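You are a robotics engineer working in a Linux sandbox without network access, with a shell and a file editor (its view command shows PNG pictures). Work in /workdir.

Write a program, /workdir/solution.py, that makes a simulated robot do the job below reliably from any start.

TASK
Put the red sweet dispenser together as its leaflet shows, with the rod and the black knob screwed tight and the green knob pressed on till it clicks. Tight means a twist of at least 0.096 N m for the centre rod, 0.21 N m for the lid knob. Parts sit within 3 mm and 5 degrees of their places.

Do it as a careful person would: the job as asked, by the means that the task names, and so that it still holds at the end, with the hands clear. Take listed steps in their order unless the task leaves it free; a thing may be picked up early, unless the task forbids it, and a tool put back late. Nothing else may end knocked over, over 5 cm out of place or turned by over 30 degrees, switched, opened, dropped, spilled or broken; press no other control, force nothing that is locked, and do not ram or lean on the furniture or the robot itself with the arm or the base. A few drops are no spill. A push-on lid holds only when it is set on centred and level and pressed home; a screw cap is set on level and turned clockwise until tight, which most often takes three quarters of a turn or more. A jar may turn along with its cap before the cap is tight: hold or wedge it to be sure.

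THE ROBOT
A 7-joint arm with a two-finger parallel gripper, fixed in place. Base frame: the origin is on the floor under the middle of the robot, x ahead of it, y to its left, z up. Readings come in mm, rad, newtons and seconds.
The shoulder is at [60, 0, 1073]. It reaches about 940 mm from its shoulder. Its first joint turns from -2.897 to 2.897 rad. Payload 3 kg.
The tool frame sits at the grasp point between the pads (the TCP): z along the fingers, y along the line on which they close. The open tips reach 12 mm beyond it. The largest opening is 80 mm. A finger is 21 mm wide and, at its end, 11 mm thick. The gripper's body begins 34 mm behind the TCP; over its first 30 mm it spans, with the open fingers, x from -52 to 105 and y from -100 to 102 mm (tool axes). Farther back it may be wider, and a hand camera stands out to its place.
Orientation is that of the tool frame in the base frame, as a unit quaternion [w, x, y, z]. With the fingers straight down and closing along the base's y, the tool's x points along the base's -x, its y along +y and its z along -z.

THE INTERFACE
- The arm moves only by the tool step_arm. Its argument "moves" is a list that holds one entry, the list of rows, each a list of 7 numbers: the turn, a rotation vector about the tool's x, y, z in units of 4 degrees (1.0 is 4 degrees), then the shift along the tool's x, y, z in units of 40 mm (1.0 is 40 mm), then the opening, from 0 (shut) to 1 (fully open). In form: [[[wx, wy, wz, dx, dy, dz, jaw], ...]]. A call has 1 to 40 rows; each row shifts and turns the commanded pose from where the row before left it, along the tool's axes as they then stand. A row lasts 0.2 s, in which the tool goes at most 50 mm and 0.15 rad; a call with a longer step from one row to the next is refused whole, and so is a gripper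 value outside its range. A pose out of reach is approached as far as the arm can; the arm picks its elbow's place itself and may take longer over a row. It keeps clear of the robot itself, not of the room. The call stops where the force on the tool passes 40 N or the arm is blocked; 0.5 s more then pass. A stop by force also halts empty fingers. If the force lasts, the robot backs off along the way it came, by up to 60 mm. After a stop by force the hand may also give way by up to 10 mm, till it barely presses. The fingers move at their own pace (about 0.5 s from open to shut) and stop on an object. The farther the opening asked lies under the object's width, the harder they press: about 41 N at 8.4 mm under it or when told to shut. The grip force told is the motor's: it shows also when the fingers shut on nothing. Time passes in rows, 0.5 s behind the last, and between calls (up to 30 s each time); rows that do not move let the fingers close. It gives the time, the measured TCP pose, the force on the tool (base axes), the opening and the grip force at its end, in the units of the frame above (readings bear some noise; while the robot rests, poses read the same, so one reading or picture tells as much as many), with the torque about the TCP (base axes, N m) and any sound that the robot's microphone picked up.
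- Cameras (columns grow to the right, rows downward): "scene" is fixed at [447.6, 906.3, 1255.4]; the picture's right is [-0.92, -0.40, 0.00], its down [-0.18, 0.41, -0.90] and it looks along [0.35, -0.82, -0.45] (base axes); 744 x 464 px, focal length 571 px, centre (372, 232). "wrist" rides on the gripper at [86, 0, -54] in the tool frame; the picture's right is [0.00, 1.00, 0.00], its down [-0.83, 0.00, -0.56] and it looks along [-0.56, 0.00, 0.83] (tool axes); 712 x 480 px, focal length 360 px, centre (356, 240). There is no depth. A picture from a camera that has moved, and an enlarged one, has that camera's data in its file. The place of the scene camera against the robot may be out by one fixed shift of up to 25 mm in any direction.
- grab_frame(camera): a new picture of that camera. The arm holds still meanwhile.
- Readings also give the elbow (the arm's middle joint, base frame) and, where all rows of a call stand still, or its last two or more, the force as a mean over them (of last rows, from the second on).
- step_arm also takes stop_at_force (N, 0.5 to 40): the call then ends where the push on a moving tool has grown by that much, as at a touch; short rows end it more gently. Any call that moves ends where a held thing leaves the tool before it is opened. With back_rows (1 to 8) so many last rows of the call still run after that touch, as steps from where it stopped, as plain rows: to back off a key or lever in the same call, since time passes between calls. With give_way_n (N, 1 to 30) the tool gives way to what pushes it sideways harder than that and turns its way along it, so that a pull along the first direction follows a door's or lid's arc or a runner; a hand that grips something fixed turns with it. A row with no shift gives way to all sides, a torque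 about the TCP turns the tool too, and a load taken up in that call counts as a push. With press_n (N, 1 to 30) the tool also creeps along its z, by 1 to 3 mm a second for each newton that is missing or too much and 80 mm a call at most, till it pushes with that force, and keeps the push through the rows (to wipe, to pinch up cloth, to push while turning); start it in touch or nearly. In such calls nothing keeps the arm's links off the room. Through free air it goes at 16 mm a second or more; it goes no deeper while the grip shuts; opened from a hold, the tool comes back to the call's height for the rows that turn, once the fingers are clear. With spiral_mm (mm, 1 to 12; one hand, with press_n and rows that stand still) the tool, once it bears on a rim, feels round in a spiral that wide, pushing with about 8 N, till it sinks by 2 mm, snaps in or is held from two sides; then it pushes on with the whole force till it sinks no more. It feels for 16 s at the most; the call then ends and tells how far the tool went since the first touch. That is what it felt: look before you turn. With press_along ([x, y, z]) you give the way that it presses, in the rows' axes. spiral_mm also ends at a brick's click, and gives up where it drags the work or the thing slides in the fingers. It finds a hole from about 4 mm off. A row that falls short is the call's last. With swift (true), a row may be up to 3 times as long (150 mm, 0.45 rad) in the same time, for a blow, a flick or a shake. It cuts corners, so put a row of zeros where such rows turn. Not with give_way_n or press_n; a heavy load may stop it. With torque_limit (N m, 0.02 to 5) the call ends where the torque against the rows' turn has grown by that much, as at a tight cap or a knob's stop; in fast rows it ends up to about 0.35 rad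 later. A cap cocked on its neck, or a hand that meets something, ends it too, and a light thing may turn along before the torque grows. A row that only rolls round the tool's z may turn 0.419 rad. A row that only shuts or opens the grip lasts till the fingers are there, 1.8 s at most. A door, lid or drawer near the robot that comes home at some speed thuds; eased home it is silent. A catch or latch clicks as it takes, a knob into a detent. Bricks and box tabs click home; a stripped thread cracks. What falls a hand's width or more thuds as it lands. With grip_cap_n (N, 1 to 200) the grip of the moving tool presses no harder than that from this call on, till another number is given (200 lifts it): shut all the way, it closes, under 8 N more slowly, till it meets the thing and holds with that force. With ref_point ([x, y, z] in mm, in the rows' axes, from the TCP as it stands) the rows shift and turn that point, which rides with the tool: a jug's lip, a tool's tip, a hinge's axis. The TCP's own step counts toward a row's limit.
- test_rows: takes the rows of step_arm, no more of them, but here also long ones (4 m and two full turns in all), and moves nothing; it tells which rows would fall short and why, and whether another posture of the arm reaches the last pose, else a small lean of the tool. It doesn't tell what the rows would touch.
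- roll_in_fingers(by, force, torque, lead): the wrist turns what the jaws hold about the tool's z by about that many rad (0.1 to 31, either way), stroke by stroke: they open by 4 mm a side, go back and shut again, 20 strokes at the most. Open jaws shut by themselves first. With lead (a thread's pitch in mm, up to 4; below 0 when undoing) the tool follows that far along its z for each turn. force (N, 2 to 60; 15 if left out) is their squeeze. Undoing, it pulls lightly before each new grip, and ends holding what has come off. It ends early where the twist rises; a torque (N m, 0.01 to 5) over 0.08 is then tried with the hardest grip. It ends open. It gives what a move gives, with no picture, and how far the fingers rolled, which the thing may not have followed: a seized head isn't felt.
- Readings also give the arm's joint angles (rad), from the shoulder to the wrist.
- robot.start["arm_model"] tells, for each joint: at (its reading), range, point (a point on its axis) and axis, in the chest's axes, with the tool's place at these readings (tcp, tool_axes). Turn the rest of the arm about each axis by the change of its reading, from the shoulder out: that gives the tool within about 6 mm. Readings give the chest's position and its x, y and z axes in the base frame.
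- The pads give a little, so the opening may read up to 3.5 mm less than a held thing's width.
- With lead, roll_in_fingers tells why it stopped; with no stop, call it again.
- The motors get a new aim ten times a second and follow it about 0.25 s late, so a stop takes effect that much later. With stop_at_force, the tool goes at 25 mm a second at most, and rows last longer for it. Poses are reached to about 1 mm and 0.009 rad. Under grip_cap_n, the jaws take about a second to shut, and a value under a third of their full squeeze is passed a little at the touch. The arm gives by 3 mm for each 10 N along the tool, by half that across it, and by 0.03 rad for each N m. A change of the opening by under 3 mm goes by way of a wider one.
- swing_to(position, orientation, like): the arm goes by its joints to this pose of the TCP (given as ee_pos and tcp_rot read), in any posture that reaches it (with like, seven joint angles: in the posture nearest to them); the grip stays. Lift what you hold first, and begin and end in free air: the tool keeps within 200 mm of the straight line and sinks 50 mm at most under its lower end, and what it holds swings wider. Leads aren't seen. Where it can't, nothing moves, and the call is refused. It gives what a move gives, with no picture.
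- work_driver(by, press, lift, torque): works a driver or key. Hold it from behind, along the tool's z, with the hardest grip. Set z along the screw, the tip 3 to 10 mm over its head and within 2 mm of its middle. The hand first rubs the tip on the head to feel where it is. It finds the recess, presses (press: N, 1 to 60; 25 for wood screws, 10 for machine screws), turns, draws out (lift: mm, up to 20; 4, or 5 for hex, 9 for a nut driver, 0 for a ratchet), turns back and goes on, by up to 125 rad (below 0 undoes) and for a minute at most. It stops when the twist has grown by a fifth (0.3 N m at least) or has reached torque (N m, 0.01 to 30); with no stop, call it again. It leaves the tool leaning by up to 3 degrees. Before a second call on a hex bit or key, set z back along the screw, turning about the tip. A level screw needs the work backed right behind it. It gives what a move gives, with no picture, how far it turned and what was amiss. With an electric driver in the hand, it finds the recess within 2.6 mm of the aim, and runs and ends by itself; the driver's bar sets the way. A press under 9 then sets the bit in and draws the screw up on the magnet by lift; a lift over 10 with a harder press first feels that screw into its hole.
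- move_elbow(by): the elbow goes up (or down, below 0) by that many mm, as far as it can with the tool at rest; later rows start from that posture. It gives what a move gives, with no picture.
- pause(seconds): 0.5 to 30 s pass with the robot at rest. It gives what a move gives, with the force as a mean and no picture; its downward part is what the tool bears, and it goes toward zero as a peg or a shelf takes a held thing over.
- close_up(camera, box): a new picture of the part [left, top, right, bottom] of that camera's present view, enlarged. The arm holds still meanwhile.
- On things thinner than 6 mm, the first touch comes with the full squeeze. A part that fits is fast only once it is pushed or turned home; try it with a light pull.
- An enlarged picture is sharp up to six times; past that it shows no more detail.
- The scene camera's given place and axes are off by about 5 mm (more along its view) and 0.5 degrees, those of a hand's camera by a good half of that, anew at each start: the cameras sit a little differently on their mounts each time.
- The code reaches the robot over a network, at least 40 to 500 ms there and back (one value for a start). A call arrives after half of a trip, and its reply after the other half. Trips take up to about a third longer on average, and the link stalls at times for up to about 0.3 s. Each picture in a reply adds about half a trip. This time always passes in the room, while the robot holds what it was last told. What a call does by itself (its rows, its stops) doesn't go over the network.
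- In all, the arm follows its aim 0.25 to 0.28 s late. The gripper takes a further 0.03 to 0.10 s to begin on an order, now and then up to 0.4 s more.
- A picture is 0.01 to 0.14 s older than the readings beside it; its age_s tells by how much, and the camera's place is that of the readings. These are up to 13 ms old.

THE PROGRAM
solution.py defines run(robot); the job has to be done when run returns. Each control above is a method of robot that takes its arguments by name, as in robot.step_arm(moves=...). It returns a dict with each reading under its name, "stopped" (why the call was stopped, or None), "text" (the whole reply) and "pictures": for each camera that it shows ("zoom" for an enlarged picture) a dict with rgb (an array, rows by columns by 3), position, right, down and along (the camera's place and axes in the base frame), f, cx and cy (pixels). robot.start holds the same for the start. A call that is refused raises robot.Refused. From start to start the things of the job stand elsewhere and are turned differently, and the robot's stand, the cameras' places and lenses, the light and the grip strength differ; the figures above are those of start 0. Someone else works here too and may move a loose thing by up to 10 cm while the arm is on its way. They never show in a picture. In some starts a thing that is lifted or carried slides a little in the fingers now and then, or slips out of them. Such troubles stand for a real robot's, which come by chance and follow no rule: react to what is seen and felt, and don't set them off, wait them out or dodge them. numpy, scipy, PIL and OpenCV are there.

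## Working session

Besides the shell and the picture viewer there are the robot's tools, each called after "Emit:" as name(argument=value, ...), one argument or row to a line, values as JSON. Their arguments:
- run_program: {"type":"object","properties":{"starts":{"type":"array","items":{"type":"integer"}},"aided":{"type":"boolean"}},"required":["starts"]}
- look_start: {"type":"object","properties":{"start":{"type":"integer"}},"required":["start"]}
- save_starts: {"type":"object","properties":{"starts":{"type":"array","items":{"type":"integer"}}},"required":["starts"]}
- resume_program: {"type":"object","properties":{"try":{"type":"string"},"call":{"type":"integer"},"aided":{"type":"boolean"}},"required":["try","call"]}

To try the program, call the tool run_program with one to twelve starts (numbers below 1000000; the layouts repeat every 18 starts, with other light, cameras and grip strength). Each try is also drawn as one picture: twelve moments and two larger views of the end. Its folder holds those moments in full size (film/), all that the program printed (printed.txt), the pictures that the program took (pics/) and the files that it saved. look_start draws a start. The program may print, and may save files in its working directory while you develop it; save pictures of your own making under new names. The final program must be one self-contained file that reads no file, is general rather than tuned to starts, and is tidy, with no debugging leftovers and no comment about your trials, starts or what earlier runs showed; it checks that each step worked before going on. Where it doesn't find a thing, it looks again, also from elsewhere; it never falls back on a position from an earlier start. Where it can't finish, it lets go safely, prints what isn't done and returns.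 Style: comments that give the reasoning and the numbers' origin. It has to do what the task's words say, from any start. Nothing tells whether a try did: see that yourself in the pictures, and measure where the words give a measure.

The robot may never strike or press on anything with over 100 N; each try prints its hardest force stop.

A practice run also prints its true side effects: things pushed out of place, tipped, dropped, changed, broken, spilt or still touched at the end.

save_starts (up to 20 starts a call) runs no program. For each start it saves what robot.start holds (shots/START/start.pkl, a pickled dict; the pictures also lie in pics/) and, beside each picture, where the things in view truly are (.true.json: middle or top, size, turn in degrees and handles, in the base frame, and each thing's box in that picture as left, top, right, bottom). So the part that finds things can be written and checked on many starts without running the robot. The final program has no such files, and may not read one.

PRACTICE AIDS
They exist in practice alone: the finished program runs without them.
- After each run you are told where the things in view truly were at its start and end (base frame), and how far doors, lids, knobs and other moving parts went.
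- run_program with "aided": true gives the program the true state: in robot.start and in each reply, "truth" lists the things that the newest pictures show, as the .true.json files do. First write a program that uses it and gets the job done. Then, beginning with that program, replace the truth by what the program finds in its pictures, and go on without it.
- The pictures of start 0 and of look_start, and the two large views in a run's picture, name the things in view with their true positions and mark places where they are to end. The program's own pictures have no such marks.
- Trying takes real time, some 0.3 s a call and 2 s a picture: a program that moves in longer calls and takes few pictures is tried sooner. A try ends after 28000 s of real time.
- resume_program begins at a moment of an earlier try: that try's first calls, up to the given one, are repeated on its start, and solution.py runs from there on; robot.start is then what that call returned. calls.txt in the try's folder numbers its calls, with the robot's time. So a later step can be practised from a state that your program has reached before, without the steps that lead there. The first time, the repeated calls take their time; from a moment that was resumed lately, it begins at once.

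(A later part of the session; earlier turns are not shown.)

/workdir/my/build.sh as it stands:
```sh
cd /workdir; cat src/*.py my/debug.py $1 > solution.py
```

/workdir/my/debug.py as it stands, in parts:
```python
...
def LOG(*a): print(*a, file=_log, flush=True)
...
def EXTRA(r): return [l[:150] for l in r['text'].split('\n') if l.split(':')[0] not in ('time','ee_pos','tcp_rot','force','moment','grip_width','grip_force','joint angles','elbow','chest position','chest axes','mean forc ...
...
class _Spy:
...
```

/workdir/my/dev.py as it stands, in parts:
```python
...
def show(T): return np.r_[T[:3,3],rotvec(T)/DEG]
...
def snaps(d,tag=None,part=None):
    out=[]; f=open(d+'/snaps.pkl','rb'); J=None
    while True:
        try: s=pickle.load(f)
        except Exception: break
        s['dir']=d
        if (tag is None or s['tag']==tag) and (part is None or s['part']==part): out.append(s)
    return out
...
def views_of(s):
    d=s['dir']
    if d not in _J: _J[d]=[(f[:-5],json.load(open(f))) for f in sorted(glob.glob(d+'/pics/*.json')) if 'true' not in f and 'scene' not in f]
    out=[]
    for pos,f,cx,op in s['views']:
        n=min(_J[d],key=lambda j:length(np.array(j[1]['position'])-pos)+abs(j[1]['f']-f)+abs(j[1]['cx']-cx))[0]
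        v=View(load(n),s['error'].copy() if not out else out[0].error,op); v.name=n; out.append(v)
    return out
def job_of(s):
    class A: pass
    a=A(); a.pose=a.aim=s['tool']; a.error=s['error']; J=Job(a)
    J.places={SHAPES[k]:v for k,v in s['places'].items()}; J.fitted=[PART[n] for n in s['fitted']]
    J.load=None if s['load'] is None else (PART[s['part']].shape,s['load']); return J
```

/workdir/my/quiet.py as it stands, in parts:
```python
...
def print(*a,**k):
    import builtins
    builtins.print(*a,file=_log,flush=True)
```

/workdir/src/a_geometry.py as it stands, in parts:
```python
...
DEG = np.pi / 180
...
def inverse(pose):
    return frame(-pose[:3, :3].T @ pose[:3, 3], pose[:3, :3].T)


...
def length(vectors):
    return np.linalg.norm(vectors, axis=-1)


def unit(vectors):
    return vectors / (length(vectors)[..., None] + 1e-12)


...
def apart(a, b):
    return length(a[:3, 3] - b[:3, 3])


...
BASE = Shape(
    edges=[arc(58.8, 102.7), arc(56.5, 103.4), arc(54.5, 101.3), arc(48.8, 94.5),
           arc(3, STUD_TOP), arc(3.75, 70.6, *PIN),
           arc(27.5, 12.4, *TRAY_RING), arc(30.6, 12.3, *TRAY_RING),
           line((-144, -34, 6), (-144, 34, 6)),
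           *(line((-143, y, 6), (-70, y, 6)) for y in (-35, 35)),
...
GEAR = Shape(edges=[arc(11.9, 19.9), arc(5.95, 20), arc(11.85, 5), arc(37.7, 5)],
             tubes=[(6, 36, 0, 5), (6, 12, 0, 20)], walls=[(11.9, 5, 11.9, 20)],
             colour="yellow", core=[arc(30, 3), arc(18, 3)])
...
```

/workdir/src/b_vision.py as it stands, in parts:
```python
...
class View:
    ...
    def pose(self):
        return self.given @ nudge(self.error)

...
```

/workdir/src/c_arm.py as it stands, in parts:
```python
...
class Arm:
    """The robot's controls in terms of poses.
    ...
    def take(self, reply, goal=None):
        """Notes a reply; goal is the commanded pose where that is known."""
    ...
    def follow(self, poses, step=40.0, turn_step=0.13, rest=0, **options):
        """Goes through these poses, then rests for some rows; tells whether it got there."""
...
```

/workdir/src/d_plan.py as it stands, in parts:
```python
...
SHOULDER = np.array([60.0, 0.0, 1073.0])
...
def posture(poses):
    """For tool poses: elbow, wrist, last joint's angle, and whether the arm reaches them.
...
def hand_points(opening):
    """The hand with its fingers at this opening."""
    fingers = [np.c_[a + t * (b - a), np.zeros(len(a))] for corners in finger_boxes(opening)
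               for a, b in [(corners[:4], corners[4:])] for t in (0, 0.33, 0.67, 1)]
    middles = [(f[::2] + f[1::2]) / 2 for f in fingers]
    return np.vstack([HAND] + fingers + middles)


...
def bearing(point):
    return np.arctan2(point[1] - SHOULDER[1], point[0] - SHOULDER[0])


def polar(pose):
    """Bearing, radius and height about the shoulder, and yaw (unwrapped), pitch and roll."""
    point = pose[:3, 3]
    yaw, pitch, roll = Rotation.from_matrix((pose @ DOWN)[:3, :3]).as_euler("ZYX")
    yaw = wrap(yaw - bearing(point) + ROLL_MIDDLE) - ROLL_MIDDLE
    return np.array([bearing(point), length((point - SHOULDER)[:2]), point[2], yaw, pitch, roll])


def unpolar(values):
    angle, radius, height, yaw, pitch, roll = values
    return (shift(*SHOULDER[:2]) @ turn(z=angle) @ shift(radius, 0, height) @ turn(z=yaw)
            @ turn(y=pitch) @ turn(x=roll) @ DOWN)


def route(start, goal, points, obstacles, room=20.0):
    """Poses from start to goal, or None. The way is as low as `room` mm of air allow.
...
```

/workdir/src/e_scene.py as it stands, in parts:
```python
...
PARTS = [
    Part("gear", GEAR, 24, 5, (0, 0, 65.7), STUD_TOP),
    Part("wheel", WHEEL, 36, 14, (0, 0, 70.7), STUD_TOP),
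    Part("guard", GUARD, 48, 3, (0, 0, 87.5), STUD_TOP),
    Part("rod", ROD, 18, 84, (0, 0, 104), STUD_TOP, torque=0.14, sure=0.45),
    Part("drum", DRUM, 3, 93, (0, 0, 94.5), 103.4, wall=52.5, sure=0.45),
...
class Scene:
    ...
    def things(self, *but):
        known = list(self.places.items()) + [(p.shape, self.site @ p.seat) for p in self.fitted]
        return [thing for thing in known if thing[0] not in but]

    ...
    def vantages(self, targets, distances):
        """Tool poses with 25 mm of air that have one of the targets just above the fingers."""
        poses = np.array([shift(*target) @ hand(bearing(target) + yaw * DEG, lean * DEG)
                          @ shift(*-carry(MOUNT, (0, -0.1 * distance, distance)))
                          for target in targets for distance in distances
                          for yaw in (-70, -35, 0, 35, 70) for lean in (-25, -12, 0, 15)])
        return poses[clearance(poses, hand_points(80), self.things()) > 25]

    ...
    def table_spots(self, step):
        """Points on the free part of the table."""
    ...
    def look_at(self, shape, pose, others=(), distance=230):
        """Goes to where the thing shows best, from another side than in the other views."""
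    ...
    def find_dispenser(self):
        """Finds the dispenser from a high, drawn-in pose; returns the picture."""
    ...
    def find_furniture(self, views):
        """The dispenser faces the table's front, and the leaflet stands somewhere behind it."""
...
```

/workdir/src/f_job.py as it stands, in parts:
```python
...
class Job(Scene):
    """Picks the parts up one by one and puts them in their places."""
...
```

View /workdir/my/t1.png

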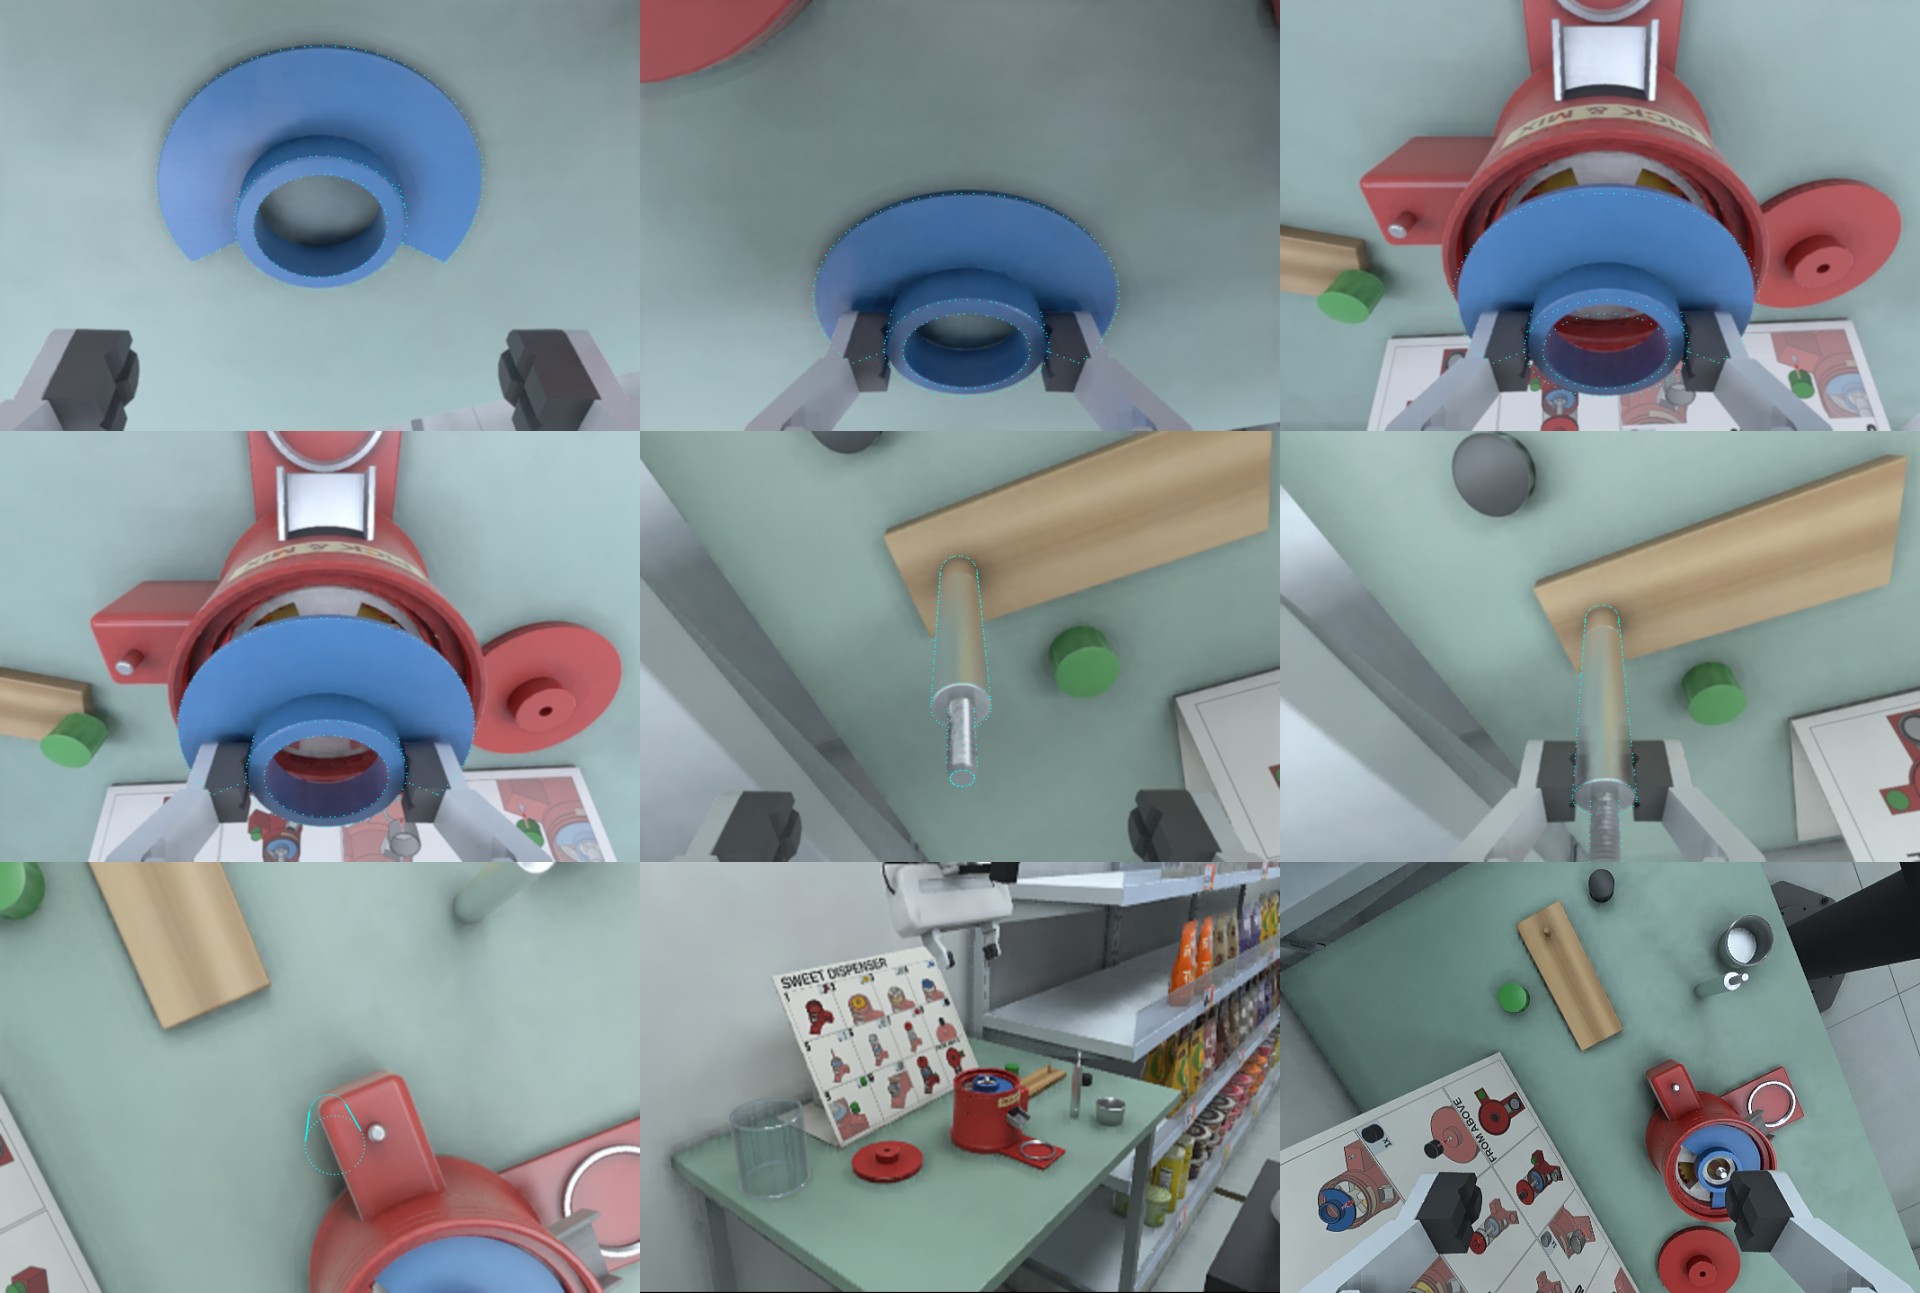

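```bash
cd /workdir; tail -n 12 runs/013_start8/calls.txt | cut -c1-250; grep -n SETBACK runs/013_start1/log.txt; grep -c . runs/013_start1/calls.txt;  grep -n -i -e short -e reach runs/013_start*/calls.txt | head; cat > my/t15.py <<'E'
exec(open('/workdir/my/dev.py').read())
s=snaps('runs/013_start8')[-1]; J=job_of(s); print(s['tag'],s['call'],polar(s['tool'])/(DEG,1,1,DEG,DEG,DEG))
def go(goal):
    print('goal',polar(goal)/(DEG,1,1,DEG,DEG,DEG)); P=route(J.arm.aim,goal,hand_points(80),J.things())
    e,w,r,ok=posture(np.array(P))
    for p,ww,rr in list(zip(P,w,r))[::2]: print(polar(p)/(DEG,1,1,DEG,DEG,DEG),length(ww-SHOULDER).round(),rr.round(2))
J.go=go; J.fitted=[PARTS[0]]; del J.places[GEAR]
J.look_at(GEAR,s['pose'],views_of(s))
E
python3 my/t15.py
```

```text
46 123.1 s grab_frame
47 125.0 s step_arm
48 125.8 s step_arm
49 128.0 s step_arm
50 128.7 s step_arm
51 132.9 s step_arm
52 133.7 s step_arm
53 135.8 s step_arm
54 136.6 s step_arm
55 140.1 s step_arm
56 140.8 s step_arm
57 143.0 s step_arm
112:SETBACK black knob the fingers met something 48.0
155:SETBACK green knob there is no free way 79.7
162:SETBACK green knob it isn't to be seen 79.7
169:SETBACK green knob it isn't to be seen 79.7
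318
seated 46 [ 55.29 549.45 871.22   0.03  -0.08  -0.53]
goal [ 57.49 583.33 980.71  32.75  25.    -0.  ]
[ 55.51 552.83 882.17   3.3    2.43  -0.48] 474.0 -0.04
[ 55.95 559.61 904.07   9.84   7.44  -0.37] 501.0 -0.14
[ 56.39 566.39 925.97  16.39  12.46  -0.27] 528.0 -0.23
[ 56.83 573.17 947.86  22.93  17.48  -0.16] 555.0 -0.31
[ 57.27 579.94 969.76  29.47  22.49  -0.05] 580.0 -0.39
```

```bash
cd /workdir; cat > my/x4.py <<'E'
def run(robot):
    arm=Arm(robot); print(robot.start['joint angles'],robot.start['elbow'])
    goal=unpolar(np.array([57.49,583.33,980.71,32.75,25,0])*(DEG,1,1,DEG,DEG,DEG))
    print(arm.follow([goal],45,.14,rest=1)); print(arm.reply['text'][:1500])
    print(show(inverse(goal)@arm.pose), posture(np.array([arm.pose])))
E
sh my/build.sh my/x4.py
```

```text
(no output)
```

Emit:
resume_program(
  try="013_start8",
  call=46,
  aided=true,
)

```text
start 8: the program ran to its end; ended at 123 s after 1 calls; force stops 0; side effects: none; picture: runs/014_start8/film.png
truly, at the start (base frame, mm): drive gear middle [429.0, 242.0, 750.0], turned 55.0 degrees; portion wheel middle [113.0, 646.0, 753.0], turned 58.0 degrees; guard plate middle [198.0, 495.0, 747.0], turned 170.0 degrees; dispenser drum middle [260.0, 767.0, 795.0], turned -161.0 degrees; dispenser lid middle [306.0, 604.0, 752.0], turned -45.0 degrees; catch cup middle [489.0, 159.0, 757.0], turned -64.0 degrees; centre rod middle [593.0, 253.0, 816.0], turned -45.0 degrees; lid knob middle [619.0, 361.0, 750.0], turned 10.0 degrees; turning knob middle [701.0, 336.0, 752.0], turned 45.0 degrees; dispenser base middle [363.0, 407.0, 795.0], turned -45.0 degrees
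truly, at the end (base frame, mm): drive gear middle [374.0, 451.0, 816.0], turned 30.0 degrees; portion wheel middle [113.0, 646.0, 753.0], turned 58.0 degrees; guard plate middle [198.0, 495.0, 747.0], turned 170.0 degrees; dispenser drum middle [260.0, 767.0, 795.0], turned -161.0 degrees; dispenser lid middle [306.0, 604.0, 752.0], turned -45.0 degrees; catch cup middle [489.0, 159.0, 757.0], turned -64.0 degrees; centre rod middle [593.0, 253.0, 816.0], turned -45.0 degrees; lid knob middle [619.0, 361.0, 750.0], turned 10.0 degrees; turning knob middle [701.0, 336.0, 752.0], turned 45.0 degrees; dispenser base middle [363.0, 407.0, 795.0], turned -45.0 degrees; dispenser leaflet middle [578.0, 616.0, 873.0], turned -43.0 degrees; peg board middle [552.0, 294.0, 754.0], turned -45.0 degrees
[2.822, -1.161, -1.705, 2.122, -1.285, 1.255, 0.768] [364.0, -14.5, 1187.5]
False
time: 123.0
ee_pos: [373.0, 457.2, 897.9]
tcp_rot: [-0.021, -0.501, 0.865, -0.023]
force: [0.5, -0.5, 0.4]
moment: [0.0, -0.01, -0.01]
grip_width: 79.7
grip_force: 0.0
joint angles: [2.855, -1.335, -1.6, 2.051, -1.351, 1.496, 0.696]
elbow: [377.8, -7.7, 1147.3]
out of reach, approached as far as the arm can: row 2 (row 2: joint 1 at its end (1 is at the shoulder); short by 17.0 mm and 0.122 rad)
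joints allow a turn about the tool's z of: [1.396, -4.363]
chest position: [-0.2, 0.0, 1073.0]
chest axes: [[1.0, 0.0, 0.0], [0.0, 1.0, 0.0], [0.0, 0.0, 1.0]]
[ -3.53   0.65  89.72  -6.39 -20.81  29.56] (array([[ 154.95,  140.19, 1352.28]]), array([[ 328.18,  395.94, 1109.63]]), array([-0.05]), array([ True]))
```

```bash
cd /workdir; cat > my/x4.py <<'E'
def run(robot):
    robot=_Spy(robot); arm=Arm(robot); J=Job(arm)
    first=J.find_dispenser(); J.find_furniture([first])
    policy=int(round(robot.start['pictures']['wrist']['rgb'].sum()))%2
    np.random.seed(1)
    def state(tag):
        e=posture(np.array([arm.pose]))[0][0]; r=arm.reply
        LOG(tag,round(r['time']),(polar(arm.pose)/(DEG,1,1,DEG,DEG,DEG)).round(),np.array(r['joint angles']),(r['elbow']-e).round(),r['stopped'])
        return length(r['elbow']-e)
    for s in (BASE,): pass
    spots=J.table_spots(60)
    for k in range(24):
        P=J.vantages([spots[np.random.randint(len(spots))]],(280,400))
        if not len(P): continue
        try: J.go(P[np.random.randint(len(P))])
        except Setback as t: LOG('SETBACK',t,EXTRA(arm.reply))
        off=state('go')
        if k>=8 and off>70:
            before=arm.pose; arm.take(robot.move_elbow(by=300)); state('  elbow'); LOG('     ',show(inverse(before)@arm.pose),EXTRA(arm.reply))
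E
sh my/build.sh my/x4.py
```

```text
(no output)
```

Emit:
run_program(
  starts=[8,9],
  aided=true,
)

```text
start 8: the program ran to its end; ended at 99 s after 37 calls; force stops 0; side effects: none; picture: runs/015_start8/film.png
truly, at the start (base frame, mm): drive gear middle [429.0, 242.0, 750.0], turned 55.0 degrees; portion wheel middle [113.0, 646.0, 753.0], turned 58.0 degrees; guard plate middle [198.0, 495.0, 747.0], turned 170.0 degrees; dispenser drum middle [260.0, 767.0, 795.0], turned -161.0 degrees; dispenser lid middle [306.0, 604.0, 752.0], turned -45.0 degrees; catch cup middle [489.0, 159.0, 757.0], turned -64.0 degrees; centre rod middle [593.0, 253.0, 816.0], turned -45.0 degrees; lid knob middle [619.0, 361.0, 750.0], turned 10.0 degrees; turning knob middle [701.0, 336.0, 752.0], turned 45.0 degrees; dispenser base middle [363.0, 407.0, 795.0], turned -45.0 degrees
truly, at the end (base frame, mm): drive gear middle [429.0, 242.0, 750.0], turned 55.0 degrees; portion wheel middle [113.0, 646.0, 753.0], turned 58.0 degrees; guard plate middle [198.0, 495.0, 747.0], turned 170.0 degrees; dispenser drum middle [260.0, 767.0, 795.0], turned -161.0 degrees; dispenser lid middle [306.0, 604.0, 752.0], turned -45.0 degrees; catch cup middle [489.0, 159.0, 757.0], turned -64.0 degrees; centre rod middle [593.0, 253.0, 816.0], turned -45.0 degrees; lid knob middle [619.0, 361.0, 750.0], turned 10.0 degrees; turning knob middle [701.0, 336.0, 752.0], turned 45.0 degrees; dispenser leaflet middle [578.0, 616.0, 873.0], turned -43.0 degrees; dispenser base middle [363.0, 407.0, 795.0], turned -45.0 degrees; peg board middle [552.0, 294.0, 754.0], turned -45.0 degrees

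start 9: the program ran to its end; ended at 97 s after 27 calls; force stops 0; side effects: none; picture: runs/015_start9/film.png
truly, at the start (base frame, mm): drive gear middle [535.0, -133.0, 750.0], turned 11.0 degrees; portion wheel middle [463.0, 399.0, 753.0], turned -38.0 degrees; guard plate middle [452.0, 246.0, 747.0], turned -82.0 degrees; dispenser drum middle [762.0, 428.0, 795.0], turned 81.0 degrees; dispenser lid middle [656.0, 283.0, 752.0], turned -93.0 degrees; catch cup middle [433.0, -96.0, 757.0], turned -123.0 degrees; centre rod middle [633.0, -213.0, 816.0], turned -90.0 degrees; lid knob middle [552.0, -231.0, 750.0], turned 24.0 degrees; turning knob middle [706.0, -166.0, 752.0], turned 64.0 degrees; peg board middle [633.0, -155.0, 754.0], turned -90.0 degrees
truly, at the end (base frame, mm): drive gear middle [535.0, -133.0, 750.0], turned 11.0 degrees; portion wheel middle [463.0, 399.0, 753.0], turned -38.0 degrees; guard plate middle [452.0, 246.0, 747.0], turned -82.0 degrees; dispenser drum middle [762.0, 428.0, 795.0], turned 81.0 degrees; dispenser lid middle [656.0, 283.0, 752.0], turned -93.0 degrees; catch cup middle [433.0, -96.0, 757.0], turned -123.0 degrees; centre rod middle [633.0, -213.0, 816.0], turned -90.0 degrees; lid knob middle [552.0, -231.0, 750.0], turned 24.0 degrees; turning knob middle [706.0, -166.0, 752.0], turned 64.0 degrees; peg board middle [633.0, -155.0, 754.0], turned -90.0 degrees
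```

```bash
cd /workdir; sed -e 's/  */ /g' runs/015_start8/log.txt | cut -c1-200;  sed -e 's/  */ /g' runs/015_start9/log.txt | cut -c1-200 | head -30
```

```text
go 7 [ 63. 364. 933. 39. 0. -0.] [ 1.48 -0.34 -0.41 2.81 -0.23 0.65 -0.52] [ 38. -21. -3.] None
go 11 [ 23. 395. 916. 0. -15. -0.] [ 0.79 -0.24 -0.49 2.88 -0.4 0.23 0.28] [ 13. -36. -1.] None
go 14 [ 27. 321. 933. 78. -0. -0.] [ 1.09 -0.58 -0.74 2.92 -0.56 0.76 -0.96] [ 53. -104. -25.] None
go 20 [ 15. 425. 1057. -66. 25. 0.] [ 0.77 -0.27 -0.63 2.35 0.23 1.24 0.97] [ 5. -51. -4.] None
go 24 [ 41. 758. 1001. -43. -15. 0.] [ 1.03 0.66 -0.38 1.4 0.05 0.93 0.76] [-29. 31. -5.] None
go 30 [ 9. 397. 940. 71. 12. 0.] [ 0.73 -0.21 -0.52 2.64 -0.42 0.82 -0.87] [ 7. -35. -2.] None
go 34 [ 72. 553. 934. -38. 0. -0.] [ 1.33 0.2 -0.08 2.19 0.02 0.75 0.64] [-5. 1. -1.] None
go 36 [ 77. 268. 1039. -48. -0. -0.] [ 1.36 -0.93 -0.01 2.92 -0.02 1.15 0.85] [ 5. -3. 0.] None
go 41 [ 18. 493. 915. 81. -15. -0.] [ 2.12 -0.28 -1.88 2.44 -0.02 0.59 -1.48] [ 19. -84. -13.] None
 elbow 42 [ 18. 492. 915. 81. -15. 0.] [ 2.23 -0.21 -1.98 2.44 0.12 0.6 -1.58] [ 13. -59. -7.] None
 [-0.57 0.33 -0.37 -0.18 -0.01 -0.14] ['out of reach, approached as far as the arm can: row 1']
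go 46 [ 56. 622. 914. 40. -15. 0.] [ 2.86 -1.26 -1.69 1.99 -1.32 1.08 -0.02] [ 208. -158. -182.] None
 elbow 46 [ 56. 622. 914. 40. -15. 0.] [ 2.86 -1.26 -1.69 1.99 -1.32 1.08 -0.02] [ 207. -158. -182.] None
 [ 0.14 -0.19 0.06 -0.08 0.08 0.01] ['out of reach, approached as far as the arm can: row 1']
SETBACK the arm fell short ['out of reach, approached as far as the arm can: row 1 (row 1: joint 1 at its end (1 is at the shoulder); short by 12.0 mm and 0.017 rad)']
go 47 [ 56. 625. 915. 39. -15. 0.] [ 2.86 -1.44 -1.6 1.98 -1.46 1.23 0.02] [ 219. -164. -228.] None
 elbow 48 [ 56. 625. 915. 39. -15. 0.] [ 2.86 -1.44 -1.6 1.98 -1.46 1.23 0.02] [ 219. -164. -228.] None
 [0. 0. 0. 0. 0. 0.] ['out of reach, approached as far as the arm can: row 1']
SETBACK the arm fell short ['out of reach, approached as far as the arm can: row 1 (row 1: joint 1 at its end (1 is at the shoulder); short by 30.0 mm and 0.07 rad)']
go 49 [ 57. 624. 914. 38. -15. 0.] [ 2.86 -1.46 -1.59 1.98 -1.48 1.25 0.04] [ 218. -162. -235.] None
 elbow 50 [ 57. 624. 915. 38. -15. 0.] [ 2.86 -1.43 -1.6 1.98 -1.46 1.23 0.04] [ 218. -162. -229.] None
 [-0.18 -0.61 -0.47 0. 0. 0. ] ['out of reach, approached as far as the arm can: row 1']
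SETBACK the arm fell short ['out of reach, approached as far as the arm can: row 2 (row 2: joint 1 at its end (1 is at the shoulder); short by 21.0 mm and 0.017 rad)']
go 51 [ 53. 648. 928. 39. -15. 0.] [ 2.86 -1.42 -1.59 1.89 -1.43 1.25 -0.01] [ 200. -162. -213.] None
 elbow 52 [ 53. 648. 929. 39. -15. 0.] [ 2.86 -1.4 -1.6 1.89 -1.41 1.22 -0. ] [ 202. -161. -209.] None
 [-0.11 0.11 -0.8 0.33 -0.08 0.61] ['out of reach, approached as far as the arm can: row 1']
SETBACK the arm fell short ['out of reach, approached as far as the arm can: row 1 (row 1: joint 1 at its end (1 is at the shoulder); short by 34.0 mm and 0.035 rad)']
go 52 [ 53. 647. 929. 39. -15. 0.] [ 2.86 -1.4 -1.6 1.89 -1.41 1.22 -0. ] [ 202. -161. -209.] None
 elbow 53 [ 53. 647. 929. 39. -15. 0.] [ 2.86 -1.4 -1.6 1.89 -1.41 1.22 -0. ] [ 202. -161. -209.] None
 [0. 0. 0. 0. 0. 0.] ['out of reach, approached as far as the arm can: row 1']
SETBACK the arm fell short ['out of reach, approached as far as the arm can: row 1 (row 1: joint 1 at its end (1 is at the shoulder); short by 33.0 mm and 0.052 rad)']
go 54 [ 53. 647. 929. 39. -15. 0.] [ 2.86 -1.41 -1.59 1.89 -1.42 1.24 0. ] [ 203. -161. -214.] None
 elbow 55 [ 53. 647. 929. 38. -15. 0.] [ 2.86 -1.39 -1.6 1.89 -1.41 1.22 0. ] [ 203. -162. -207.] None
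 [-0.37 0.09 -0.21 0. 0. 0. ] ['out of reach, approached as far as the arm can: row 1']
go 61 [ 25. 533. 1054. -75. 12. 0.] [ 2.13 -1.09 -1.39 2.03 -0.86 1.44 1.9 ] [ 133. -216. -153.] None
 elbow 63 [ 25. 534. 1055. -74. 12. 0.] [ 2.12 -0.07 -1.73 2.09 0.15 1.11 1.18] [ 9. -21. -2.] None
 [ 0.57 0.53 -0.39 0.2 0.05 -0.39] ['out of reach, approached as far as the arm can: row 1']
go 68 [ 39. 366. 935. 31. 25. -0.] [ 2.62 0.36 -1.85 2.54 0.14 1.1 -0.63] [-78. 79. -22.] None
 elbow 69 [ 39. 366. 935. 31. 25. -0.] [ 2.7 0.29 -1.93 2.54 0.06 1.1 -0.56] [-60. 62. -14.] None
 [ 0.07 -0.22 -0.08 0. 0. 0. ] ['out of reach, approached as far as the arm can: row 1']
go 72 [ 53. 584. 1041. -41. -0. 0.] [ 2.15 0.47 -1.35 1.96 0.51 1.12 0.36] [-94. 74. -29.] None
 elbow 73 [ 53. 584. 1041. -41. -0. 0.] [ 1.84 0.22 -0.96 1.98 0.21 1.04 0.57] [-43. 33. -1.] None
 [-0.75 -0.78 -0.7 0. 0. 0. ] ['out of reach, approached as far as the arm can: row 1']
go 76 [ 94. 490. 939. -71. 12. 0.] [ 2.18 0.07 -0.59 2.35 0.32 0.83 0.96] [-15. 2. 1.] None
go 82 [ -12. 428. 1043. 84. 0. 0.] [ 1.07 -0.85 -1.13 2.44 -0.79 1.27 -0.84] [ -14. -227. -90.] None
 elbow 84 [ -12. 429. 1044. 84. 0. 0.] [ 0.29 -0.36 -0.48 2.49 -0.2 0.99 -1.3 ] [ -9. -52. -0.] None
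 [-0.85 -0.35 -0.31 0. 0. 0. ] ['out of reach, approached as far as the arm can: row 1']
go 91 [ 76. 669. 934. -0. 25. -0.] [ 1.15 0.85 0.28 1.12 -0.19 1.64 0.1 ] [28. -8. -4.] None
go 94 [ 85. 634. 936. 38. -0. -0.] [ 1.02 0.46 0.5 1.87 -0.28 0.88 -0.47] [55. -7. -5.] None
go 97 [ 62. 787. 1001. 0. -15. 0.] [ 0.92 0.7 0.23 1.31 -0.18 0.89 0.09] [ 21. -12. -3.] None
go 99 [ 63. 699. 1002. 43. -15. 0.] [ 0.61 0.48 0.51 1.72 -0.05 0.81 -0.77] [ 45. -26. -5.] None
go 8 [ -6. 750. 1041. 0. -0. -0.] [ 0.15 0.75 -0.43 1.1 0.3 1.35 -0.13] [ 6. 36. -6.] None
go 11 [-25. 530. 940. 71. 12. -0.] [ 0.09 0.19 -0.48 2.21 -0.15 0.84 -1.09] [11. 25. -1.] None
go 16 [ 14. 766. 1040. 0. 0. 0.] [ 0.38 0.83 -0.27 0.92 0.2 1.41 -0.07] [-1. 18. -1.] None
go 19 [ 28. 517. 938. -66. 25. -0.] [ 0.67 0.22 -0.31 2.14 0.5 1.09 0.73] [-5. 18. -2.] None
go 23 [-12. 682. 914. -40. -15. -0.] [ 0.39 0.61 -0.63 1.83 0.27 0.63 0.58] [ 14. 86. -14.] None
go 26 [ 13. 751. 1001. 0. -15. -0.] [ 0.44 0.58 -0.27 1.52 0.2 0.8 -0.11] [-2. 28. -2.] None
go 29 [ 45. 620. 935. -37. -0. 0.] [ 0.96 0.38 -0.19 1.93 0.1 0.84 0.59] [-12. 12. -2.] None
go 34 [ -11. 654. 1056. -37. 12. 0.] [ 0.21 0.52 -0.58 1.44 0.38 1.46 0.44] [15. 51. -7.] None
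go 39 [ -50. 379. 1002. 96. -15. -0.] [ 0.13 -0.8 -1.09 2.65 -0.52 1.01 -1.32] [-166. -136. -77.] None
 elbow 41 [ -50. 380. 1002. 96. -15. -0.] [-0.65 -0.41 -0.31 2.67 0.18 0.91 -1.86] [-34. -24. -3.] None
 [-0.18 -1.14 0.26 0. 0. 0. ] ['out of reach, approached as far as the arm can: row 1']
go 49 [ 36. 704. 1053. -73. 12. -0.] [ 0.25 0.61 0.45 1.3 -0.05 1.34 1.3 ] [ 21. -35. -6.] None
go 51 [ 25. 748. 1003. -43. -15. 0.] [ 0.21 0.62 0.34 1.43 -0.46 0.97 1.02] [ 18. -31. -5.] None
go 55 [ 55. 499. 1056. -0. 12. 0.] [ 0.18 -0.01 0.78 2.09 0.01 1.27 -0.01] [-2. 3. 2.] None
go 61 [ -10. 742. 1003. -0. -15. -0.] [-0.38 0.55 0.26 1.57 -0.19 0.79 0.11] [ -3. -28. -4.] None
go 63 [-20. 549. 915. 0. -15. 0.] [-0.55 0.17 0.19 2.4 -0.09 0.31 0.07] [ -4. -12. 0.] None
go 68 [ 39. 515. 1057. -33. 25. -0.] [-0.05 0.18 0.7 1.89 0.1 1.48 0.53] [ 19. -28. -1.] None
go 71 [ 24. 751. 1001. 0. -15. -0.] [ 0.02 0.63 0.52 1.51 -0.4 0.84 0.22] [ 28. -53. -11.] None
go 73 [ 26. 775. 915. -39. -15. -0.] [ 0.28 0.81 0.29 1.34 -0.5 0.86 0.99] [ 17. -33. -6.] None
go 77 [ 38. 371. 914. 44. -15. 0.] [-0.17 -0.4 0.92 2.84 1.02 0.57 -1.57] [-59. 83. -15.] None
 elbow 79 [ 38. 371. 914. 44. -15. 0.] [ 0.39 -0.28 0.31 2.88 0.7 0.41 -1.35] [-13. 24. -6.] None
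 [-0.53 -0.12 0.04 -0.07 0.09 0.01] ['out of reach, approached as far as the arm can: row 1']
go 83 [ 24. 750. 1002. 0. -15. 0.] [ 0.33 0.56 0.12 1.52 -0.09 0.8 0.05] [ 7. -10. -1.] None
go 87 [ -11. 695. 1003. -44. -15. 0.] [ 0.13 0.44 -0.33 1.73 -0.06 0.81 0.84] [ 7. 34. -1.] None
go 90 [ 13. 772. 1001. -43. -15. -0.] [ 0.37 0.69 -0.15 1.31 -0.11 0.97 0.84] [-4. 14. -1.] None
go 93 [ 14. 375. 939. -71. 12. -0.] [ 0.34 -0.26 -0.16 2.72 0.22 0.76 1.02] [ 3. -14. 1.] None
go 96 [ -37. 419. 1054. -0. 12. 0.] [ 0.05 -0.31 -0.65 2.35 -0.18 1.26 0.16] [-35. -49. -4.] None
```

```bash
cd /workdir; cat > my/x4.py <<'E'
def like_of(pose):
    elbow,wrist,roll,_=(v[0] for v in posture(np.array([pose])))
    b=bearing(wrist); out=np.array([np.cos(b),np.sin(b),0]); up=elbow-SHOULDER; fore=wrist-elbow
    j2=np.arctan2(up@out,up[2])-14.63*DEG
    j4=np.arccos(unit(up)@unit(fore))+26.7*DEG
    return [b,j2,0,j4,0,np.pi-j2-j4+np.arctan2(pose[:3,2]@out,-pose[2,2]),roll]
def run(robot):
    robot=_Spy(robot); arm=Arm(robot); J=Job(arm)
    first=J.find_dispenser(); J.find_furniture([first])
    LOG(np.array(like_of(arm.pose)),arm.reply['joint angles'])
    np.random.seed(1)
    spots=J.table_spots(60)
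    for k in range(14):
        P=J.vantages([spots[np.random.randint(len(spots))]],(280,400))
        if not len(P): continue
        goal=P[np.random.randint(len(P))]
        R=route(arm.aim,goal,hand_points(80),J.things())
        for p in R[::-(8 if k<7 else 40)][::-1]:
            x,y,z,w=Rotation.from_matrix(p[:3,:3]).as_quat(); t=arm.reply['time']; d=apart(p,arm.pose)
            try: arm.take(robot.swing_to(position=(p[:3,3]-arm.offset).tolist(),orientation=[w,x,y,z],like=[float(v) for v in like_of(p)]),p)
            except robot.Refused as e: LOG('refused',e); continue
            r=arm.reply
            LOG(k,'%.1f s %.0f mm'%(r['time']-t,d),(polar(arm.pose)/(DEG,1,1,DEG,DEG,DEG)).round()[:5],np.array(r['joint angles']),(np.array(r['joint angles'])-like_of(p)).round(1),show(inverse(p)@arm.pose).round(1),r['stopped'],EXTRA(r))
E
sh my/build.sh my/x4.py
```

```text
(no output)
```

Emit:
run_program(
  starts=[8],
  aided=true,
)

```text
start 8: the program ran to its end; ended at 57 s after 31 calls; force stops 0; side effects: none; picture: runs/016_start8/film.png
truly, at the start (base frame, mm): drive gear middle [429.0, 242.0, 750.0], turned 55.0 degrees; portion wheel middle [113.0, 646.0, 753.0], turned 58.0 degrees; guard plate middle [198.0, 495.0, 747.0], turned 170.0 degrees; dispenser drum middle [260.0, 767.0, 795.0], turned -161.0 degrees; dispenser lid middle [306.0, 604.0, 752.0], turned -45.0 degrees; catch cup middle [489.0, 159.0, 757.0], turned -64.0 degrees; centre rod middle [593.0, 253.0, 816.0], turned -45.0 degrees; lid knob middle [619.0, 361.0, 750.0], turned 10.0 degrees; turning knob middle [701.0, 336.0, 752.0], turned 45.0 degrees; dispenser base middle [363.0, 407.0, 795.0], turned -45.0 degrees
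truly, at the end (base frame, mm): drive gear middle [429.0, 242.0, 750.0], turned 55.0 degrees; portion wheel middle [113.0, 646.0, 753.0], turned 58.0 degrees; guard plate middle [198.0, 495.0, 747.0], turned 170.0 degrees; dispenser drum middle [260.0, 767.0, 795.0], turned -161.0 degrees; dispenser lid middle [306.0, 604.0, 752.0], turned -45.0 degrees; catch cup middle [489.0, 159.0, 757.0], turned -64.0 degrees; centre rod middle [593.0, 253.0, 816.0], turned -45.0 degrees; lid knob middle [619.0, 361.0, 750.0], turned 10.0 degrees; turning knob middle [701.0, 336.0, 752.0], turned 45.0 degrees
```

```bash
cd /workdir; sed -e 's/  */ /g' runs/016_start8/log.txt | cut -c1-240
```

```text
[ 0.87 -0.45 0. 2.53 0. 1.06 -0.01] [1.234, -0.48, -0.339, 2.532, -0.171, 1.07, 0.136]
0 2.3 s 46 mm [ 54. 390. 1033. 11. 0.] [ 0.93 -0.44 0. 2.62 0. 0.96 -0.19] [-0. -0. 0. 0. 0. 0. -0.] [ 0.2 -0.2 -0.4 0.1 0.1 -0. ] None []
0 1.4 s 121 mm [ 63. 363. 933. 40. 0.] [ 1.1 -0.32 0. 2.82 -0.01 0.64 -0.68] [-0. -0. 0. 0. -0. -0. 0.] [-0.1 0.5 0.4 0.1 0.2 -0.2] None []
1 1.6 s 132 mm [ 43. 380. 924. 19. -7.] [ 0.61 -0.28 0.15 2.85 0.19 0.45 -0.5 ] [-0.1 -0. 0.2 -0. 0.2 -0.2 -0.1] [-0.5 -0.4 -0.3 0.1 0. 0.3] None []
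1 1.7 s 137 mm [ 23. 395. 914. -0. -15.] [ 0.04 -0.23 0.45 2.89 0.38 0.21 -0.26] [-0.4 -0. 0.4 -0. 0.4 -0.5 -0.3] [-0. 0.2 0.6 -0.2 -0.1 0.3] None []
2 1.5 s 32 mm [ 25. 366. 921. 30. -9.] [ 0.33 -0.32 0.12 2.9 0.29 0.43 -0.76] [-0.1 -0. 0.1 -0. 0.3 -0.3 -0.1] [-0.1 0.6 0.6 0. -0. -0.1] None []
2 1.6 s 50 mm [ 27. 320. 934. 78. 0.] [ 0.46 -0.47 0.01 2.95 0.01 0.67 -1.37] [-0. -0. 0. -0. 0. 0. -0.] [ 0.2 0. -0.4 -0.1 0.1 -0.2] None []
3 1.9 s 59 mm [ 23. 356. 974. 30. 8.] [ 0.27 -0.38 0.16 2.71 -0.01 0.93 -0.5 ] [-0.2 -0. 0.2 0. -0. 0.3 -0.1] [-0.4 -0.6 0. -0. -0. 0.1] None []
3 1.8 s 60 mm [ 19. 391. 1016. -18. 17.] [ 0.34 -0.24 -0.04 2.45 0.07 1.22 0.25] [ 0. 0. -0. 0. 0.1 0.6 0. ] [-0.1 0.2 -0.3 -0. -0.1 0.3] None []
3 1.6 s 61 mm [ 15. 425. 1056. -66. 25.] [ 0.48 -0.23 -0.36 2.34 0.3 1.26 0.91] [ 0.4 -0. -0.4 0. 0.3 0.5 0.1] [-0.2 -0.5 0.3 -0.1 0. 0.3] None []
4 1.7 s 83 mm [ 22. 480. 1030. -35. 22.] [ 0.38 0.04 -0.07 2.09 0.2 1.35 0.46] [ 0.1 0. -0.1 -0. 0.2 0.7 -0. ] [-0.6 -0.1 -0.2 0.1 -0. -0.2] None []
4 1.4 s 101 mm [ 30. 542. 999. -0. 19.] [ 0.55 0.24 -0.02 1.89 0. 1.33 -0. ] [ 0. 0. -0. -0. 0. 0.7 -0. ] [-0.3 0.5 0.1 0.2 0. 0. ] None []
4 1.6 s 107 mm [ 39. 604. 970. 35. 16.] [ 1.03 0.42 -0.36 1.76 -0.01 1.22 -0.6 ] [ 0.3 0. -0.4 -0. -0. 0.5 -0.1] [-0.6 0.2 -0.3 -0.2 0.2 -0.1] None []
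4 1.4 s 114 mm [ 47. 666. 939. 71. 12.] [ 1.02 0.55 -0.18 1.64 -0.12 1.04 -1.14] [ 0.2 0. -0.2 -0. -0.1 0.2 -0.1] [-0.5 -0.2 -0.2 -0.2 0.1 -0.3] None []
5 1.0 s 39 mm [ 44. 645. 939. 70. 12.] [ 0.99 0.48 -0.2 1.75 -0.12 1. -1.12] [ 0.2 0. -0.2 0. -0.1 0.2 -0.1] [ 0. 0.2 0.1 -0.1 -0.1 0.2] None []
5 1.3 s 146 mm [ 32. 562. 940. 71. 12.] [ 0.84 0.26 -0.24 2.09 -0.17 0.89 -1.08] [ 0.2 0. -0.2 0. -0.2 0.2 -0.1] [ 0.7 0.1 -0.1 -0.1 -0.2 0. ] None []
5 1.3 s 132 mm [ 21. 480. 940. 71. 12.] [ 0.66 0.03 -0.25 2.39 -0.26 0.81 -1. ] [ 0.2 -0. -0.2 0. -0.3 0.2 0. ] [ 0.2 0. -0.3 0.1 -0.1 0.1] None []
5 1.5 s 120 mm [ 9. 397. 939. 71. 12.] [ 0.15 -0.19 0.07 2.65 -0.26 0.78 -0.98] [-0.1 -0. 0.1 0. -0.3 0.2 0. ] [-0.1 0.3 0.1 0. 0. 0.1] None []
6 1.2 s 68 mm [ 19. 415. 939. 56. 11.] [ 0.23 -0.13 0.14 2.58 -0.18 0.81 -0.81] [-0.1 -0. 0.1 0. -0.2 0.2 -0. ] [-0.1 0. -0.2 0. 0.2 -0.2] None []
6 1.3 s 114 mm [ 33. 445. 937. 33. 8.] [ 0.33 -0.04 0.27 2.48 -0.09 0.82 -0.48] [-0.3 -0. 0.3 0. -0.1 0.2 0. ] [-0.3 0.2 0.5 0.3 0.3 0.1] None []
6 1.6 s 121 mm [ 48. 475. 936. 9. 5.] [ 0.45 0.03 0.39 2.4 -0.04 0.8 -0.12] [-0.4 0. 0.4 0. -0. 0.2 0. ] [-0.2 0.2 0.2 0.2 -0. -0. ] None []
6 1.8 s 128 mm [ 63. 505. 935. -14. 3.] [0.99 0.09 0.1 2.33 0.01 0.77 0.24] [-0.1 0. 0.1 -0. 0. 0.1 0. ] [-0.5 -0.2 -0.2 -0. 0.3 -0.1] None []
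6 1.5 s 136 mm [ 78. 534. 933. -38. 0.] [ 1.25 0.15 0.1 2.26 -0.02 0.73 0.68] [-0.1 0. 0.1 -0. -0. 0. 0. ] [-0.3 0.3 0.2 0.1 0.3 -0.1] None []
7 2.6 s 287 mm [ 77. 268. 1040. -48. -0.] [ 1.31 -0.94 0.04 2.92 0.03 1.15 0.81] [-0. -0. 0. 0. 0. -0. -0.] [-0.5 0. -0.2 -0.2 -0.2 -0.2] None []
8 4.3 s 439 mm [ 18. 494. 914. 81. -15.] [-0.07 0.09 0.34 2.42 0.4 0.64 -1.78] [-0.3 0. 0.3 0. 0.4 -0. 0. ] [ 0. -0.4 0.3 0.1 -0.1 0.1] None []
9 3.3 s 428 mm [ 59. 658. 934. 37. 0.] [ 0.98 0.47 0.06 1.77 -0.04 0.9 -0.63] [-0.1 -0. 0.1 0. -0. -0. 0. ] [-0.3 -0. -0.5 0. 0. 0.1] None []
10 2.8 s 185 mm [ 67. 806. 914. -39. -15.] [ 1.17 0.91 0.05 1.14 -0.26 0.91 0.84] [-0. -0. 0.1 0. -0.3 -0.4 0. ] [-0.5 -0.7 0.2 0. 0.1 -0.1] None []
11 3.2 s 485 mm [ 35. 463. 933. 38. 0.] [ 0.56 -0.03 0.05 2.51 0. 0.67 -0.67] [-0. 0. 0. 0. 0. -0. 0.] [ 0.1 -0.4 0.4 0. 0.2 0.1] None []
12 2.4 s 182 mm [ 46. 615. 936. -33. 25.] [0.53 0.59 0.26 1.57 0.08 1.38 0.51] [-0.2 0. 0.3 0. 0.1 0.8 0.1] [-0.4 -0.4 0.1 0.3 -0.1 -0.1] None []
13 2.0 s 483 mm [ 89. 638. 1055. -37. 12.] [ 1.25 0.41 0.33 1.54 -0.01 1.38 0.66] [-0.3 0. 0.3 0. -0. 0.3 0.1] [ 0.8 -0.5 0.1 0.1 0.1 0.1] None []
```

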